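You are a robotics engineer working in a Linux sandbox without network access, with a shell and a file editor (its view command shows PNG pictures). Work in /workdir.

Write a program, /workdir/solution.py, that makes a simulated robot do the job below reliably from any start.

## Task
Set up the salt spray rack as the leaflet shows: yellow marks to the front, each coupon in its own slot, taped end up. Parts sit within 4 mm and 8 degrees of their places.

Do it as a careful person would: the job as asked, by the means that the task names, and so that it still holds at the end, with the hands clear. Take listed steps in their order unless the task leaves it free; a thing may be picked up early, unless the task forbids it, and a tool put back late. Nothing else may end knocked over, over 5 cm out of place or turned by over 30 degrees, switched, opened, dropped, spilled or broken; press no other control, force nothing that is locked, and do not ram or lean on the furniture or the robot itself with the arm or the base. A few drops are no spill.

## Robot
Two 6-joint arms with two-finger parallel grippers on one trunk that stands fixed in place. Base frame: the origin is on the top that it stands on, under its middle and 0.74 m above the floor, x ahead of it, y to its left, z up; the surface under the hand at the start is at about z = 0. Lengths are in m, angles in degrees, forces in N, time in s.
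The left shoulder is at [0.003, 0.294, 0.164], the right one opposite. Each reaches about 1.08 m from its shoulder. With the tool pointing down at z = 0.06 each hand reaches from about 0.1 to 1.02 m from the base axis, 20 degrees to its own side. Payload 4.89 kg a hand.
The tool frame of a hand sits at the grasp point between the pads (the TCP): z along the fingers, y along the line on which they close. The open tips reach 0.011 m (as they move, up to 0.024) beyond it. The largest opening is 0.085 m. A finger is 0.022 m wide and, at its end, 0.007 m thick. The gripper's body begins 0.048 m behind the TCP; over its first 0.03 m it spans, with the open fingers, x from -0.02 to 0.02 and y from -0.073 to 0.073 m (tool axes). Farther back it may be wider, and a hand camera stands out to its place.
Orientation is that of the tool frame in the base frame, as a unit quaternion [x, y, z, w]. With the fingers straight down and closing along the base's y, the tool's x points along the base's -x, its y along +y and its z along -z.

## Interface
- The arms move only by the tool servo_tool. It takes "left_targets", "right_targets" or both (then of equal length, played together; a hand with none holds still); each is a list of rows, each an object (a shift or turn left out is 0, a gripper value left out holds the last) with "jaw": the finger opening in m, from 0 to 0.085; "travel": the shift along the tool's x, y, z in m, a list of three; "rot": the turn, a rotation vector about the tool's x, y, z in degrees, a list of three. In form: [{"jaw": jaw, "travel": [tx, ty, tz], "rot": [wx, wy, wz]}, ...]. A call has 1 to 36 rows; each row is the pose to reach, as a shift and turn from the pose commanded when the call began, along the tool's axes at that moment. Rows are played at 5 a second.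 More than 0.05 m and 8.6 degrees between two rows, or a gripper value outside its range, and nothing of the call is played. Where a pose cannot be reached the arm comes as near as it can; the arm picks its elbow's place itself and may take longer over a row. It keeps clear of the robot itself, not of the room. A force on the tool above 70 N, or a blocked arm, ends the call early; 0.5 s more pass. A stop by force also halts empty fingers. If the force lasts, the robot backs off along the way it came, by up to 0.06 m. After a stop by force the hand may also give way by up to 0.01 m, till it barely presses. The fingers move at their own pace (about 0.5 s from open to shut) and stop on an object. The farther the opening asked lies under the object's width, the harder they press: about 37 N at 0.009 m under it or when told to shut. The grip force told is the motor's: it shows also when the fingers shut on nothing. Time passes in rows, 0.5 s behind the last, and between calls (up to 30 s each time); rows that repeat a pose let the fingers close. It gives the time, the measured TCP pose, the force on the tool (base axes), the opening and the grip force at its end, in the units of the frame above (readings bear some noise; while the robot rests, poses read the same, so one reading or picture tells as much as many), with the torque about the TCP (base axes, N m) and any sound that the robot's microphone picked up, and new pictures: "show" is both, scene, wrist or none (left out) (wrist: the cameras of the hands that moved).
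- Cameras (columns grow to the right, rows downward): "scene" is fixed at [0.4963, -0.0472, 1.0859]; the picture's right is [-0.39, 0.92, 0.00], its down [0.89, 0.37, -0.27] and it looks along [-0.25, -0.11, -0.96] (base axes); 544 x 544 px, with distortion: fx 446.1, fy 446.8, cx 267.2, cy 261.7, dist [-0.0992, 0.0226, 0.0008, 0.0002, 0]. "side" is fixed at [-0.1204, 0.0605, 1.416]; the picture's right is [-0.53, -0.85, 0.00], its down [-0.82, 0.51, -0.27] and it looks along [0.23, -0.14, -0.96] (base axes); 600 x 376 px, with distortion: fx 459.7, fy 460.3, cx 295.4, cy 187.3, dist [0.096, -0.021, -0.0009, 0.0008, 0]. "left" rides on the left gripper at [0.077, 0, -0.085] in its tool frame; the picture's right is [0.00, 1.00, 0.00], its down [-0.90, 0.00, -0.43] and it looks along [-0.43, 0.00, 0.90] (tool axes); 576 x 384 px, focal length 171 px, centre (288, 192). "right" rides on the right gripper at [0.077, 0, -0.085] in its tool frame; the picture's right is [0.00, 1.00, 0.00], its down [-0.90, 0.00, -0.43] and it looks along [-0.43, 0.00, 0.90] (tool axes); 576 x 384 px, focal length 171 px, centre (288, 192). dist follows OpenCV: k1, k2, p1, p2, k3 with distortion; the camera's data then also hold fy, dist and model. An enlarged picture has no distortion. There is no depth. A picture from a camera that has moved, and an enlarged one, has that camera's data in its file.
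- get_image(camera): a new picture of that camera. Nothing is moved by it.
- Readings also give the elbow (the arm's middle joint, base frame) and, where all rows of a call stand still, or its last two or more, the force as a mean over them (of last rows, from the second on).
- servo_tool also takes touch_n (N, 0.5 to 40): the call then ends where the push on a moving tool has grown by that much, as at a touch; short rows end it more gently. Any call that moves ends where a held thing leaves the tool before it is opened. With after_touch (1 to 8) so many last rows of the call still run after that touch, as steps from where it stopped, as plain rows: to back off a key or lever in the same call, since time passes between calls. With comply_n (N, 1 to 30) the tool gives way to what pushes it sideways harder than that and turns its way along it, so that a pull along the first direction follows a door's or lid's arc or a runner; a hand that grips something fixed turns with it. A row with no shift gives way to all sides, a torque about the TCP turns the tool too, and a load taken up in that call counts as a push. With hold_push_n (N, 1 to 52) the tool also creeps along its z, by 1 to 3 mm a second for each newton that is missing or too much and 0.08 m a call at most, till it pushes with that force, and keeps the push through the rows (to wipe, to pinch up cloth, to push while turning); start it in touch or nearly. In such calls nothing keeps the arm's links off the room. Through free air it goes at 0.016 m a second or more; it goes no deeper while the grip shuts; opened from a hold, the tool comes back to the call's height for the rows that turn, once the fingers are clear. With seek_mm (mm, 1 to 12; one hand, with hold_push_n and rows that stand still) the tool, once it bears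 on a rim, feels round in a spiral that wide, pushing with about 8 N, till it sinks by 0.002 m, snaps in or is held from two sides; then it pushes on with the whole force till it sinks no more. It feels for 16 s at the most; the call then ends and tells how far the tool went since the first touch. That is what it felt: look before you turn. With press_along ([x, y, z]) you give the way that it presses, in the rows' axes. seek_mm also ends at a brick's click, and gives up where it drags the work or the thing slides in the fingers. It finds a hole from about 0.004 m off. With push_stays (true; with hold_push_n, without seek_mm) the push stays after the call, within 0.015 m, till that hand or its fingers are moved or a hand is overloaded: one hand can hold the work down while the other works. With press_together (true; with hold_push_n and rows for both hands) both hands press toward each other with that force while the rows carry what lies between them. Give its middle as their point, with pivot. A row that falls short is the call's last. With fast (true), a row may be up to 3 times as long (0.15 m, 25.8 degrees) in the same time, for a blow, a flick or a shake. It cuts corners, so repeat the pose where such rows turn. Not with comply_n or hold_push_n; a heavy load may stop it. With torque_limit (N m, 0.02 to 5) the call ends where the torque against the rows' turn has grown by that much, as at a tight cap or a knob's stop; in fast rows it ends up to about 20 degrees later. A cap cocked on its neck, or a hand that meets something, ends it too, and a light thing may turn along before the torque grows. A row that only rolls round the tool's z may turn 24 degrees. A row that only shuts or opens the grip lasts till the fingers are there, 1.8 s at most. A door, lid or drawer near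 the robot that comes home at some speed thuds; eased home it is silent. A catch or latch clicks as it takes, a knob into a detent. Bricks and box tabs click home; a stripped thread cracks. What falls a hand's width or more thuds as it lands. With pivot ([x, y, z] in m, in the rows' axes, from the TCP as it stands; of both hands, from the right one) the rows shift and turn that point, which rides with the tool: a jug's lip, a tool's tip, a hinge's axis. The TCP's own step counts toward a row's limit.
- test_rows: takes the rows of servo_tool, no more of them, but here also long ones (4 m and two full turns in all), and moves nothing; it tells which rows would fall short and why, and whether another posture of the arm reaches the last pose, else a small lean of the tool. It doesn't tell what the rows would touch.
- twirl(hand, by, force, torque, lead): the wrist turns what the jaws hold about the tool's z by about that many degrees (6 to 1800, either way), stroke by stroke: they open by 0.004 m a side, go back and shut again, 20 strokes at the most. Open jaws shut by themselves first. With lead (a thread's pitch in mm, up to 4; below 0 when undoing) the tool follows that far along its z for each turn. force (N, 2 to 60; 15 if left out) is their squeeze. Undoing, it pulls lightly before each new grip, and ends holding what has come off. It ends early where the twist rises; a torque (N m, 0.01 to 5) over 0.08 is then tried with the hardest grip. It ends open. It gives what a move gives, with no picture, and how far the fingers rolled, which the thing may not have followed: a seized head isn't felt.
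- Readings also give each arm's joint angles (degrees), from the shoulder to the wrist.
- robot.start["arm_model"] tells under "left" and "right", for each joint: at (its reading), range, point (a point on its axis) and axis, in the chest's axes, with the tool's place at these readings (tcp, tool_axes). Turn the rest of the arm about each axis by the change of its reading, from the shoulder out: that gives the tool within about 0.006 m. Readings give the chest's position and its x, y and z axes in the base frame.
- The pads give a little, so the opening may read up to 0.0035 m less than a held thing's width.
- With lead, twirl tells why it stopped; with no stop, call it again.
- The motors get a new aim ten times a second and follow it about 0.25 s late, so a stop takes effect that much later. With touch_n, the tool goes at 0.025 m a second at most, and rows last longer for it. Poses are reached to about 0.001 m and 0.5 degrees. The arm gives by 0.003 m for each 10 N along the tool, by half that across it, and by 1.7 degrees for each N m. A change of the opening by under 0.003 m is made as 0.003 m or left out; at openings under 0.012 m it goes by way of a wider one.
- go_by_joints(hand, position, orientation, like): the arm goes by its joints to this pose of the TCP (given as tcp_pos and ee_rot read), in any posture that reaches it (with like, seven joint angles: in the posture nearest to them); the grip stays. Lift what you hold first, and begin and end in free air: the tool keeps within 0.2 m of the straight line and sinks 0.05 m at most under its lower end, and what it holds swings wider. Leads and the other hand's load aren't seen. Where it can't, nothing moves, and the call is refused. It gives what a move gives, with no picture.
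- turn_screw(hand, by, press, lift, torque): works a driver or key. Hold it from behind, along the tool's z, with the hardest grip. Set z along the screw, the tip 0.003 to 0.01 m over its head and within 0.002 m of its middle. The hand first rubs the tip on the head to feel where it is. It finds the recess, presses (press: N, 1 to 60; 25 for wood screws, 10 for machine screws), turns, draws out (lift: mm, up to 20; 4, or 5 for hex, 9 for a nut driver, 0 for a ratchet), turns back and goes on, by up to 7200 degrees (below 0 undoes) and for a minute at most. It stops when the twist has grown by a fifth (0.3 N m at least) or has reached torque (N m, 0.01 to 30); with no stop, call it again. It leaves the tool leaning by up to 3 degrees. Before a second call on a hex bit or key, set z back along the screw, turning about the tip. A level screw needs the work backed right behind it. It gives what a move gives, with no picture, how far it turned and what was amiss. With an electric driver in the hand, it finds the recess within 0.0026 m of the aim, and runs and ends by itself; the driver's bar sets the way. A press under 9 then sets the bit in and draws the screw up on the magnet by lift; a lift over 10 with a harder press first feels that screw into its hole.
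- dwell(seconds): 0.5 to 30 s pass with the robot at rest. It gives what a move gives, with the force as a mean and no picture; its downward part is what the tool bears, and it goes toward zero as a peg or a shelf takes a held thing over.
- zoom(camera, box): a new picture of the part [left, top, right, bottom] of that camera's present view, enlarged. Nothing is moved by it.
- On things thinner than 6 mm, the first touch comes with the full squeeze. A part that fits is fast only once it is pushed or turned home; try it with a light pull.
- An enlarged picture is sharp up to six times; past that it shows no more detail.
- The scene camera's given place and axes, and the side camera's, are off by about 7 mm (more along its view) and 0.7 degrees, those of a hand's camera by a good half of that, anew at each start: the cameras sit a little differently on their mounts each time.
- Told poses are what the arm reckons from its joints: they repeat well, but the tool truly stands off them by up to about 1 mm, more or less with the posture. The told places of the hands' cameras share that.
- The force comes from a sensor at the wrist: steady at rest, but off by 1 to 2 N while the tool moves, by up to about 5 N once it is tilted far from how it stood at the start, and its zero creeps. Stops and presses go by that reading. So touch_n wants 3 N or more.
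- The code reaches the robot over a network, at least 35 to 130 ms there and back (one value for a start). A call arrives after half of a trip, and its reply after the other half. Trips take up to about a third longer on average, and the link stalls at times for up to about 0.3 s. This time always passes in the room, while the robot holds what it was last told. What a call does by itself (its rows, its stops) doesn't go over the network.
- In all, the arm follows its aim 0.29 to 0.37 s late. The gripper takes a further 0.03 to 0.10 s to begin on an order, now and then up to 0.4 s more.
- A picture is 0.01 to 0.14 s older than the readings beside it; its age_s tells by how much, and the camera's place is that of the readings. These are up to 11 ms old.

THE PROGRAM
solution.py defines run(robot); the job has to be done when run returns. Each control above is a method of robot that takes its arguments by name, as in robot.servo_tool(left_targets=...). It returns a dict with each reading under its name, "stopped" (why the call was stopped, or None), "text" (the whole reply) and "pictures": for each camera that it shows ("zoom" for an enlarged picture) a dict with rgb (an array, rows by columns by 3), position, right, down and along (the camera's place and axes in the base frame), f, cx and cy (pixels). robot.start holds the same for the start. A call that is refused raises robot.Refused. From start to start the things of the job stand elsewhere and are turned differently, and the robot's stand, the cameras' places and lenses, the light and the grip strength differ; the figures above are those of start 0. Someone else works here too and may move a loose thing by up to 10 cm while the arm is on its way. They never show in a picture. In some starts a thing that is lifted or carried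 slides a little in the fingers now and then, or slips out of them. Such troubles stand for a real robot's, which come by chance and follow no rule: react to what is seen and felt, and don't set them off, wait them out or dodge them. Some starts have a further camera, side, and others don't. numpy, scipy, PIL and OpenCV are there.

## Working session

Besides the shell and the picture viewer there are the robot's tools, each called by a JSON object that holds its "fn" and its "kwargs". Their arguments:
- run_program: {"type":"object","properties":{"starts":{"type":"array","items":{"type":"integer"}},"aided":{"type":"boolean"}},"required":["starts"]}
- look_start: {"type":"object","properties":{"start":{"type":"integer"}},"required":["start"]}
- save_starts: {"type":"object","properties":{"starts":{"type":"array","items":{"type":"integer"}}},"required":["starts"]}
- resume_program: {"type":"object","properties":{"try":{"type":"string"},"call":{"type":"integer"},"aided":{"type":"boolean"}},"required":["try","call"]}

Start 0 reads:
time_s: 0.0
left_tcp_pos: [0.5585, 0.0486, 0.2669]
left_ee_rot: [0.001, 1.0, 0.001, -0.001]
left_contact_force: [0.0, 0.0, 0.0]
left_torque: [0.0, 0.0, 0.0]
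left_gripper_width: 0.0851
left_grasp_force: 0.1
left_joint angles: [24.3, 16.5, 0.0, 82.7, 99.1, 90.0, 24.2]
left_elbow: [0.1669, 0.3641, 0.572]
right_tcp_pos: [0.2941, -0.2535, 0.2833]
right_ee_rot: [-0.001, 1.0, 0.0, 0.0]
right_contact_force: [0.0, 0.0, 0.0]
right_torque: [0.0, 0.0, 0.0]
right_gripper_width: 0.0851
right_grasp_force: 0.1
right_joint angles: [7.6, -34.1, 0.0, 122.7, 88.7, 90.0, 7.5]
right_elbow: [-0.1769, -0.4451, 0.516]
chest position: [-0.0, 0.0001, 0.1641]
chest axes: [[1.0, 0.0004, 0.0], [-0.0004, 1.0, 0.0], [0.0, 0.0, 1.0]]
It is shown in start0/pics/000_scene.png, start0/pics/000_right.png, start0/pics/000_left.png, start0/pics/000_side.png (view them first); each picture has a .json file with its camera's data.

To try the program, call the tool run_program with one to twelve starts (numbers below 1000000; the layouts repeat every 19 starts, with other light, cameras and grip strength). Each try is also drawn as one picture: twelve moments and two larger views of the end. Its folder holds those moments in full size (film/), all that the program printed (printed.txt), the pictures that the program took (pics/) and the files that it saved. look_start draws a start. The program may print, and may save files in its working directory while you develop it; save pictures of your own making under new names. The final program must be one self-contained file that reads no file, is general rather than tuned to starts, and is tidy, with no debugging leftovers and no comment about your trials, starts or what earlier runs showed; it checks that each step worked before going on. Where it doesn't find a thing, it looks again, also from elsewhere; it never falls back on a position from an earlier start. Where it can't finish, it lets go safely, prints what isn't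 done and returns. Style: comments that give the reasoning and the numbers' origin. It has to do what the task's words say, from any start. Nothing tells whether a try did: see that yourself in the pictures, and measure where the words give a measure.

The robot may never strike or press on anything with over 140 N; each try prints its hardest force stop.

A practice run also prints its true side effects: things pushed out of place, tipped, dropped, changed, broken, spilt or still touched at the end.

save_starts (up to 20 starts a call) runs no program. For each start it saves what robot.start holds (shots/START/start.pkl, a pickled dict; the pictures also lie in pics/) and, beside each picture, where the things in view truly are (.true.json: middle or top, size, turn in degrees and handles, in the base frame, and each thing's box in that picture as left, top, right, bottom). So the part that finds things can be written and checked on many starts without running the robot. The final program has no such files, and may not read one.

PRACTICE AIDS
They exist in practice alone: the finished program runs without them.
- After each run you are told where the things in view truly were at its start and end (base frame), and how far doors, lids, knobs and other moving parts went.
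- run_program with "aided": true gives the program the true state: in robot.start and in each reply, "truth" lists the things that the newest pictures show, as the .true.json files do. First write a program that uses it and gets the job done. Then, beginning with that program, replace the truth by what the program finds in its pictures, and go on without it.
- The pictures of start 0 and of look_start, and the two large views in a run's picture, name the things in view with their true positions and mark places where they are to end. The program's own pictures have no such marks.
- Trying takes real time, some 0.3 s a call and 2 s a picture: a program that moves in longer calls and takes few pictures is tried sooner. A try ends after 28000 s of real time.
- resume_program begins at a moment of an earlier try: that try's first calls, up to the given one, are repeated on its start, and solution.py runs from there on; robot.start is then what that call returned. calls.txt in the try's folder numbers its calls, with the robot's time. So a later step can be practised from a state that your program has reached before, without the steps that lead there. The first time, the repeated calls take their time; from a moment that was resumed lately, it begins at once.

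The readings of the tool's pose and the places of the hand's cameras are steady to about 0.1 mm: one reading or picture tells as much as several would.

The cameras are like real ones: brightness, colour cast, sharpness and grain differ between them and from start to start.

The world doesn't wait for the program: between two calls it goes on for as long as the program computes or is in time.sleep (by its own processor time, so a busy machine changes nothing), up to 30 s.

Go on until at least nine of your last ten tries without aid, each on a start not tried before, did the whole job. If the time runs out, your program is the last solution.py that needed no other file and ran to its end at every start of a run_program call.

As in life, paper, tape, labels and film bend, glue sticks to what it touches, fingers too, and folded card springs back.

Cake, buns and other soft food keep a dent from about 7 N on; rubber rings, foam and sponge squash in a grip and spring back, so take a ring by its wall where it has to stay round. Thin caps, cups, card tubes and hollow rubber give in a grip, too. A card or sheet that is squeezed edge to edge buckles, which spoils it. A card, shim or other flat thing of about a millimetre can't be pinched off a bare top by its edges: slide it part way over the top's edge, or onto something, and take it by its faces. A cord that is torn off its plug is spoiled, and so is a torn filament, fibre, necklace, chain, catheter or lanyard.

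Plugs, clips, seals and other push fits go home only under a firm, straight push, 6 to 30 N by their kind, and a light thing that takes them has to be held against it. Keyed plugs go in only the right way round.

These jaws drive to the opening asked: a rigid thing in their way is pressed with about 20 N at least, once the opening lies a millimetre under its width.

```bash
cd /workdir; ls -laR . | head -60; cat start0/pics/*.json
```

```text
.:
total 16
drwxr-xr-x  4 agent agent 4096 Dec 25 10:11 .
drwxr-xr-x 22 root  root  4096 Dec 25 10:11 ..
drwxr-xr-x  2 agent agent 4096 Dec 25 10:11 pics
drwxr-xr-x  3 agent agent 4096 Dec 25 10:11 start0

./pics:
total 8
drwxr-xr-x 2 agent agent 4096 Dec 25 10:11 .
drwxr-xr-x 4 agent agent 4096 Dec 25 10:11 ..

./start0:
total 12
drwxr-xr-x 3 agent agent 4096 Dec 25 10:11 .
drwxr-xr-x 4 agent agent 4096 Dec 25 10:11 ..
drwxr-xr-x 2 agent agent 4096 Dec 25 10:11 pics

./start0/pics:
total 1408
drwxr-xr-x 2 agent agent   4096 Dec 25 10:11 .
drwxr-xr-x 3 agent agent   4096 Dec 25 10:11 ..
-rw-r--r-- 1 agent agent    192 Jan  1  1970 000_left.json
-rw-r--r-- 1 agent agent 293095 Jan  1  1970 000_left.png
-rw-r--r-- 1 agent agent    196 Jan  1  1970 000_right.json
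-rw-r--r-- 1 agent agent 322571 Jan  1  1970 000_right.png
-rw-r--r-- 1 agent agent    277 Jan  1  1970 000_scene.json
-rw-r--r-- 1 agent agent 462798 Jan  1  1970 000_scene.png
-rw-r--r-- 1 agent agent    276 Jan  1  1970 000_side.json
-rw-r--r-- 1 agent agent 334361 Jan  1  1970 000_side.png
{"position": [0.4813, 0.0495, 0.351], "right": [0.0015, 1.0, 0.0012], "down": [0.9033, -0.0018, 0.429], "along": [0.429, 0.0005, -0.9033], "f": 170.7, "cx": 288.0, "cy": 192.0, "age_s": 0.089}{"position": [0.2164, -0.2534, 0.3682], "right": [-0.0007, 1.0, 0.0007], "down": [0.9027, 0.0004, 0.4302], "along": [0.4302, 0.0009, -0.9027], "f": 170.7, "cx": 288.0, "cy": 192.0, "age_s": 0.069}{"position": [0.4963, -0.0472, 1.0859], "right": [-0.3874, 0.9219, 0.0], "down": [0.8866, 0.3726, -0.2742], "along": [-0.2528, -0.1062, -0.9617], "f": 446.1, "cx": 267.2, "cy": 261.7, "fy": 446.8, "dist": [-0.0992, 0.0226, 0.0008, 0.0002, 0], "model": "radial", "age_s": 0.074}{"position": [-0.1204, 0.0605, 1.416], "right": [-0.5293, -0.8485, 0.0], "down": [-0.8178, 0.5102, -0.2663], "along": [0.2259, -0.1409, -0.9639], "f": 459.7, "cx": 295.4, "cy": 187.3, "fy": 460.3, "dist": [0.096, -0.021, -0.0009, 0.0008, 0], "model": "radial", "age_s": 0.086}
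```

View /workdir/start0/pics/000_scene.png

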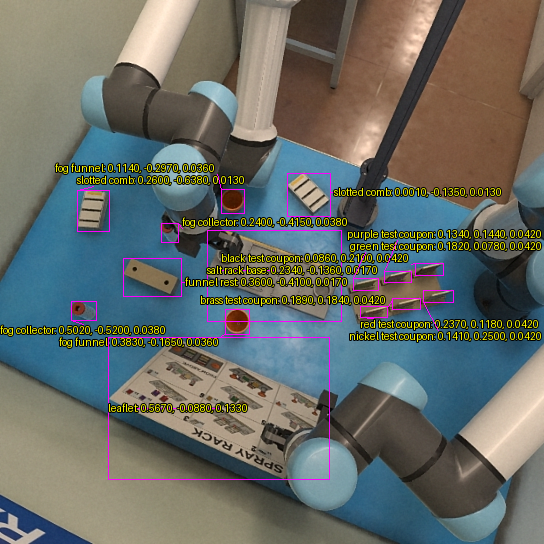

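View /workdir/start0/pics/000_right.png

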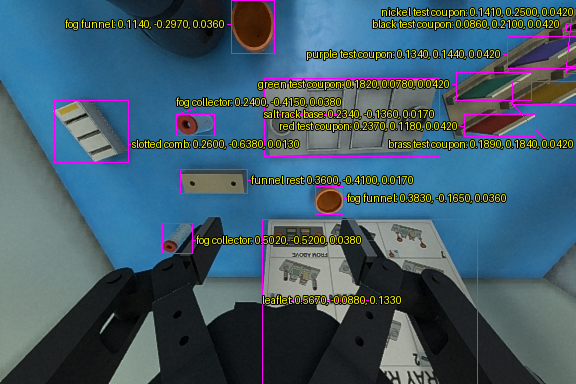

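View /workdir/start0/pics/000_left.png

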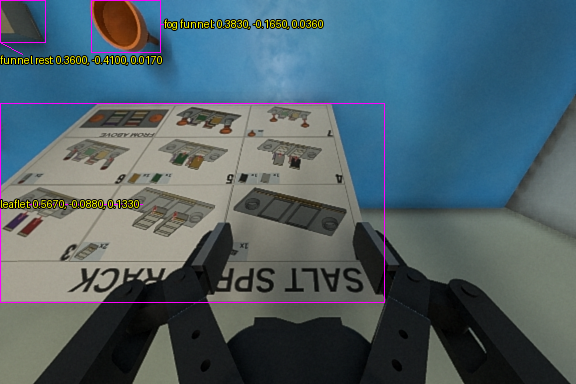

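View /workdir/start0/pics/000_side.png

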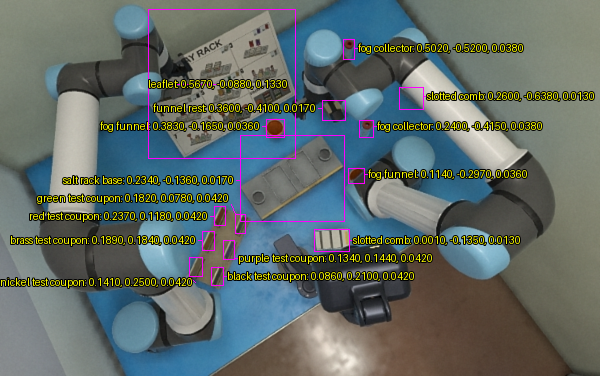

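{"fn": "save_starts", "kwargs": {"starts": [0,1,2,3,4,5,6,7,8,9,10,11,12,13,14,15,16,17,18]}}

```text
shots/0: start.pkl, pics/000_scene.true.json, pics/000_right.true.json, pics/000_left.true.json, pics/000_side.true.json
shots/1: start.pkl, pics/000_scene.true.json, pics/000_right.true.json, pics/000_left.true.json, pics/000_side.true.json
shots/2: start.pkl, pics/000_scene.true.json, pics/000_right.true.json, pics/000_left.true.json, pics/000_side.true.json
shots/3: start.pkl, pics/000_scene.true.json, pics/000_right.true.json, pics/000_left.true.json, pics/000_side.true.json
shots/4: start.pkl, pics/000_scene.true.json, pics/000_right.true.json, pics/000_left.true.json, pics/000_side.true.json
shots/5: start.pkl, pics/000_scene.true.json, pics/000_right.true.json, pics/000_left.true.json, pics/000_side.true.json
shots/6: start.pkl, pics/000_scene.true.json, pics/000_right.true.json, pics/000_left.true.json, pics/000_side.true.json
shots/7: start.pkl, pics/000_scene.true.json, pics/000_right.true.json, pics/000_left.true.json, pics/000_side.true.json
shots/8: start.pkl, pics/000_scene.true.json, pics/000_right.true.json, pics/000_left.true.json, pics/000_side.true.json
shots/9: start.pkl, pics/000_scene.true.json, pics/000_right.true.json, pics/000_left.true.json, pics/000_side.true.json
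shots/10: start.pkl, pics/000_scene.true.json, pics/000_right.true.json, pics/000_left.true.json, pics/000_side.true.json
shots/11: start.pkl, pics/000_scene.true.json, pics/000_right.true.json, pics/000_left.true.json, pics/000_side.true.json
shots/12: start.pkl, pics/000_scene.true.json, pics/000_right.true.json, pics/000_left.true.json, pics/000_side.true.json
shots/13: start.pkl, pics/000_scene.true.json, pics/000_right.true.json, pics/000_left.true.json, pics/000_side.true.json
shots/14: start.pkl, pics/000_scene.true.json, pics/000_right.true.json, pics/000_left.true.json, pics/000_side.true.json
shots/15: start.pkl, pics/000_scene.true.json, pics/000_right.true.json, pics/000_left.true.json, pics/000_side.true.json
shots/16: start.pkl, pics/000_scene.true.json, pics/000_right.true.json, pics/000_left.true.json, pics/000_side.true.json
shots/17: start.pkl, pics/000_scene.true.json, pics/000_right.true.json, pics/000_left.true.json, pics/000_side.true.json
shots/18: start.pkl, pics/000_scene.true.json, pics/000_right.true.json, pics/000_left.true.json, pics/000_side.true.json
```

```bash
cd /workdir; ls -R shots | head -40; nproc; free -g; python3 -c "import cv2, scipy, numpy, sys; print(cv2.__version__, scipy.__version__, numpy.__version__, sys.version)"; pip list 2>/dev/null
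```

```text
shots:
0
1
10
11
12
13
14
15
16
17
18
2
3
4
5
6
7
8
9

shots/0:
pics
start.pkl

shots/0/pics:
000_left.json
000_left.png
000_left.true.json
000_right.json
000_right.png
000_right.true.json
000_scene.json
000_scene.png
000_scene.true.json
000_side.json
000_side.png
000_side.true.json

shots/1:
2
               total        used        free      shared  buff/cache   available
Mem:               3           0           3           0           0           3
Swap:              0           0           0
4.12.0 1.16.1 2.3.5 3.13.15 (main, Aug  5 2026, 12:25:43) [GCC 15.3.0]
```

```bash
cd /workdir; cat shots/0/pics/000_scene.true.json; echo; python3 -c "
import pickle
s=pickle.load(open('shots/0/start.pkl','rb'))
for k,v in s.items():
    if k=='pictures':
        for c,p in v.items(): print(c,{a:(b if a!='rgb' else b.shape) for a,b in p.items()})
    else: print(k,repr(v))
"
```

```text
{"time_s": 0.0, "things": [{"name": "salt rack base", "centre": [0.234, -0.136, 0.017], "size": [0.31, 0.13, 0.034], "yaw": -88.0, "tilt": 0, "foot_top_z": [0.0, 0.034], "box": [207, 230, 341, 321]}, {"name": "brass test coupon", "centre": [0.189, 0.184, 0.042], "size": [0.05, 0.003, 0.075], "yaw": -54.0, "tilt": 0, "foot_top_z": [0.004, 0.079], "box": [392, 298, 420, 309]}, {"name": "black test coupon", "centre": [0.086, 0.21, 0.042], "size": [0.05, 0.003, 0.075], "yaw": -54.0, "tilt": 0, "foot_top_z": [0.004, 0.079], "box": [415, 263, 443, 275]}, {"name": "red test coupon", "centre": [0.237, 0.118, 0.042], "size": [0.05, 0.003, 0.075], "yaw": -54.0, "tilt": 0, "foot_top_z": [0.004, 0.079], "box": [360, 306, 387, 317]}, {"name": "green test coupon", "centre": [0.182, 0.078, 0.042], "size": [0.05, 0.003, 0.075], "yaw": -54.0, "tilt": 0, "foot_top_z": [0.004, 0.079], "box": [353,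 278, 378, 290]}, {"name": "nickel test coupon", "centre": [0.141, 0.25, 0.042], "size": [0.05, 0.003, 0.075], "yaw": -54.0, "tilt": 0, "foot_top_z": [0.004, 0.079], "box": [423, 290, 453, 302]}, {"name": "purple test coupon", "centre": [0.134, 0.144, 0.042], "size": [0.05, 0.003, 0.075], "yaw": -54.0, "tilt": 0, "foot_top_z": [0.004, 0.079], "box": [384, 271, 411, 282]}, {"name": "slotted comb", "centre": [0.26, -0.638, 0.013], "size": [0.058, 0.1, 0.026], "yaw": -72.0, "tilt": 0, "foot_top_z": [0.0, 0.026], "box": [77, 190, 109, 231]}, {"name": "fog collector", "centre": [0.502, -0.52, 0.038], "size": [0.032, 0.032, 0.075], "yaw": -63.0, "tilt": 0, "foot_top_z": [0.0, 0.075], "box": [71, 301, 96, 320]}, {"name": "fog funnel", "centre": [0.383, -0.165, 0.036], "size": [0.056, 0.055, 0.072], "yaw": 0.0, "tilt": 0, "foot_top_z": [0.0, 0.072], "box": [225, 309, 249, 334]}, {"name": "slotted comb", "centre": [0.001, -0.135, 0.013], "size": [0.058, 0.1, 0.026], "yaw": -27.0, "tilt": 0, "foot_top_z": [0.0, 0.026], "box": [287, 173, 330, 216]}, {"name": "fog collector", "centre": [0.24, -0.415, 0.038], "size": [0.032, 0.032, 0.075], "yaw": 141.0, "tilt": 0, "foot_top_z": [0.0, 0.075], "box": [161, 223, 178, 242]}, {"name": "fog funnel", "centre": [0.114, -0.297, 0.036], "size": [0.056, 0.055, 0.072], "yaw": -5.0, "tilt": 0, "foot_top_z": [0.0, 0.072], "box": [221, 189, 244, 213]}, {"name": "leaflet", "centre": [0.567, -0.088, 0.133], "size": [0.42, 0.193, 0.265], "yaw": -90.0, "tilt": 0, "foot_top_z": [0.0, 0.265], "box": [108, 337, 329, 479]}, {"name": "funnel rest", "centre": [0.36, -0.41, 0.017], "size": [0.13, 0.044, 0.034], "yaw": -90.0, "tilt": 0, "foot_top_z": [0.0, 0.034], "box": [123, 258, 181, 296]}]}
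stopped None
text 'time_s: 0.0\nleft_tcp_pos: [0.5585, 0.0486, 0.2669]\nleft_ee_rot: [0.001, 1.0, 0.001, -0.001]\nleft_contact_force: [0.0, 0.0, 0.0]\nleft_torque: [0.0, 0.0, 0.0]\nleft_gripper_width: 0.0851\nleft_grasp_force: 0.1\nleft_joint angles: [24.3, 16.5, 0.0, 82.7, 99.1, 90.0, 24.2]\nleft_elbow: [0.1669, 0.3641, 0.572]\nright_tcp_pos: [0.2941, -0.2535, 0.2833]\nright_ee_rot: [-0.001, 1.0, 0.0, 0.0]\nright_contact_force: [0.0, 0.0, 0.0]\nright_torque: [0.0, 0.0, 0.0]\nright_gripper_width: 0.0851\nright_grasp_force: 0.1\nright_joint angles: [7.6, -34.1, 0.0, 122.7, 88.7, 90.0, 7.5]\nright_elbow: [-0.1769, -0.4451, 0.516]\nchest position: [-0.0, 0.0001, 0.1641]\nchest axes: [[1.0, 0.0004, 0.0], [-0.0004, 1.0, 0.0], [0.0, 0.0, 1.0]]'
time_s 0.0
left_tcp_pos [0.5585, 0.0486, 0.2669]
left_ee_rot [0.001, 1.0, 0.001, -0.001]
left_contact_force [0.0, 0.0, 0.0]
left_torque [0.0, 0.0, 0.0]
left_gripper_width 0.0851
left_grasp_force 0.1
left_joint angles [24.3, 16.5, 0.0, 82.7, 99.1, 90.0, 24.2]
left_elbow [0.1669, 0.3641, 0.572]
right_tcp_pos [0.2941, -0.2535, 0.2833]
right_ee_rot [-0.001, 1.0, 0.0, 0.0]
right_contact_force [0.0, 0.0, 0.0]
right_torque [0.0, 0.0, 0.0]
right_gripper_width 0.0851
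right_grasp_force 0.1
right_joint angles [7.6, -34.1, 0.0, 122.7, 88.7, 90.0, 7.5]
right_elbow [-0.1769, -0.4451, 0.516]
chest position [-0.0, 0.0001, 0.1641]
chest axes [[1.0, 0.0004, 0.0], [-0.0004, 1.0, 0.0], [0.0, 0.0, 1.0]]
scene {'position': array([ 0.4963, -0.0472,  1.0859]), 'right': array([-0.3874,  0.9219,  0.    ]), 'down': array([ 0.8866,  0.3726, -0.2742]), 'along': array([-0.2528, -0.1062, -0.9617]), 'f': 446.1, 'cx': 267.2, 'cy': 261.7, 'fy': 446.8, 'dist': array([-0.0992,  0.0226,  0.0008,  0.0002,  0.    ]), 'model': 'radial', 'age_s': 0.074, 'rgb': (544, 544, 3)}
right {'position': array([ 0.2164, -0.2534,  0.3682]), 'right': array([-7.e-04,  1.e+00,  7.e-04]), 'down': array([9.027e-01, 4.000e-04, 4.302e-01]), 'along': array([ 4.302e-01,  9.000e-04, -9.027e-01]), 'f': 170.7, 'cx': 288.0, 'cy': 192.0, 'age_s': 0.069, 'rgb': (384, 576, 3)}
left {'position': array([0.4813, 0.0495, 0.351 ]), 'right': array([0.0015, 1.    , 0.0012]), 'down': array([ 0.9033, -0.0018,  0.429 ]), 'along': array([ 4.290e-01,  5.000e-04, -9.033e-01]), 'f': 170.7, 'cx': 288.0, 'cy': 192.0, 'age_s': 0.089, 'rgb': (384, 576, 3)}
side {'position': array([-0.1204,  0.0605,  1.416 ]), 'right': array([-0.5293, -0.8485,  0.    ]), 'down': array([-0.8178,  0.5102, -0.2663]), 'along': array([ 0.2259, -0.1409, -0.9639]), 'f': 459.7, 'cx': 295.4, 'cy': 187.3, 'fy': 460.3, 'dist': array([ 0.096 , -0.021 , -0.0009,  0.0008,  0.    ]), 'model': 'radial', 'age_s': 0.086, 'rgb': (376, 600, 3)}
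arm_model {'left': {'at': [24.28, 16.48, 0.0, 82.69, 99.08, 90.05, 24.19], 'range': [[-170.0, 170.0], [-95.0, 112.0], [0.0, 0.0], [2.0, 164.0], [-66.0, 273.0], [-170.0, 170.0], [-175.0, 175.0]], 'point': [[0.06, 0.42, 0.0], [0.0033, 0.2942, 0.0], [0.0033, 0.2942, 0.0], [0.167, 0.3641, 0.4076], [0.5198, 0.2049, 0.3452], [0.4675, 0.0892, 0.3452], [0.5586, 0.0482, 0.245]], 'axis': [[0.0, 0.0, -1.0], [0.4112, 0.9116, 0.0], [0.0, 0.0, 0.0], [0.4112, 0.9116, 0.0], [-0.4112, -0.9116, 0.0], [0.9116, -0.4112, -0.0015], [0.001, -0.0014, 1.0]], 'slides': [False, False, False, False, False, False, False], 'tcp': [0.5585, 0.0484, 0.103], 'tool_axes': [[-1.0, 0.0015, 0.001], [0.0015, 1.0, 0.0014], [-0.001, 0.0014, -1.0]]}, 'right': {'at': [7.59, -34.06, 0.0, 122.7, 88.65, 89.97, 7.54], 'range': [[-170.0, 170.0], [-95.0, 112.0], [0.0, 0.0], [2.0, 164.0], [-66.0, 273.0], [-170.0, 170.0], [-175.0, 175.0]], 'point': [[0.06, -0.42, 0.0], [0.0418, -0.2832, 0.0], [0.0418, -0.2832, 0.0], [-0.1769, -0.4445, 0.3521], [0.2116, -0.3928, 0.3615], [0.1948, -0.2669, 0.3614], [0.294, -0.2536, 0.2615]], 'axis': [[0.0, 0.0, 1.0], [-0.132, 0.9913, 0.0], [0.0, 0.0, 0.0], [-0.132, 0.9913, 0.0], [0.132, -0.9913, 0.0], [-0.9913, -0.132, -0.0003], [0.0003, 0.0005, -1.0]], 'slides': [False, False, False, False, False, False, False], 'tcp': [0.294, -0.2535, 0.1194], 'tool_axes': [[-1.0, -0.0007, -0.0003], [-0.0007, 1.0, 0.0005], [0.0003, 0.0005, -1.0]]}}
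```

```bash
cd /workdir; mkdir -p v; python3 -c "
from PIL import Image
for b,rng in enumerate([range(0,6),range(6,12),range(12,18)]):
    W=Image.new('RGB',(544*3,544*2))
    for j,i in enumerate(rng):
        im=Image.open(f'shots/{i}/pics/000_scene.png'); print(i,im.size)
        W.paste(im,((j%3)*544,(j//3)*544))
    W.save(f'v/m{b}.png')
"
```

```text
0 (544, 544)
1 (544, 544)
2 (544, 544)
3 (544, 544)
4 (544, 544)
5 (544, 544)
6 (544, 544)
7 (544, 544)
8 (544, 544)
9 (544, 544)
10 (544, 544)
11 (544, 544)
12 (544, 544)
13 (544, 544)
14 (544, 544)
15 (544, 544)
16 (544, 544)
17 (544, 544)
```

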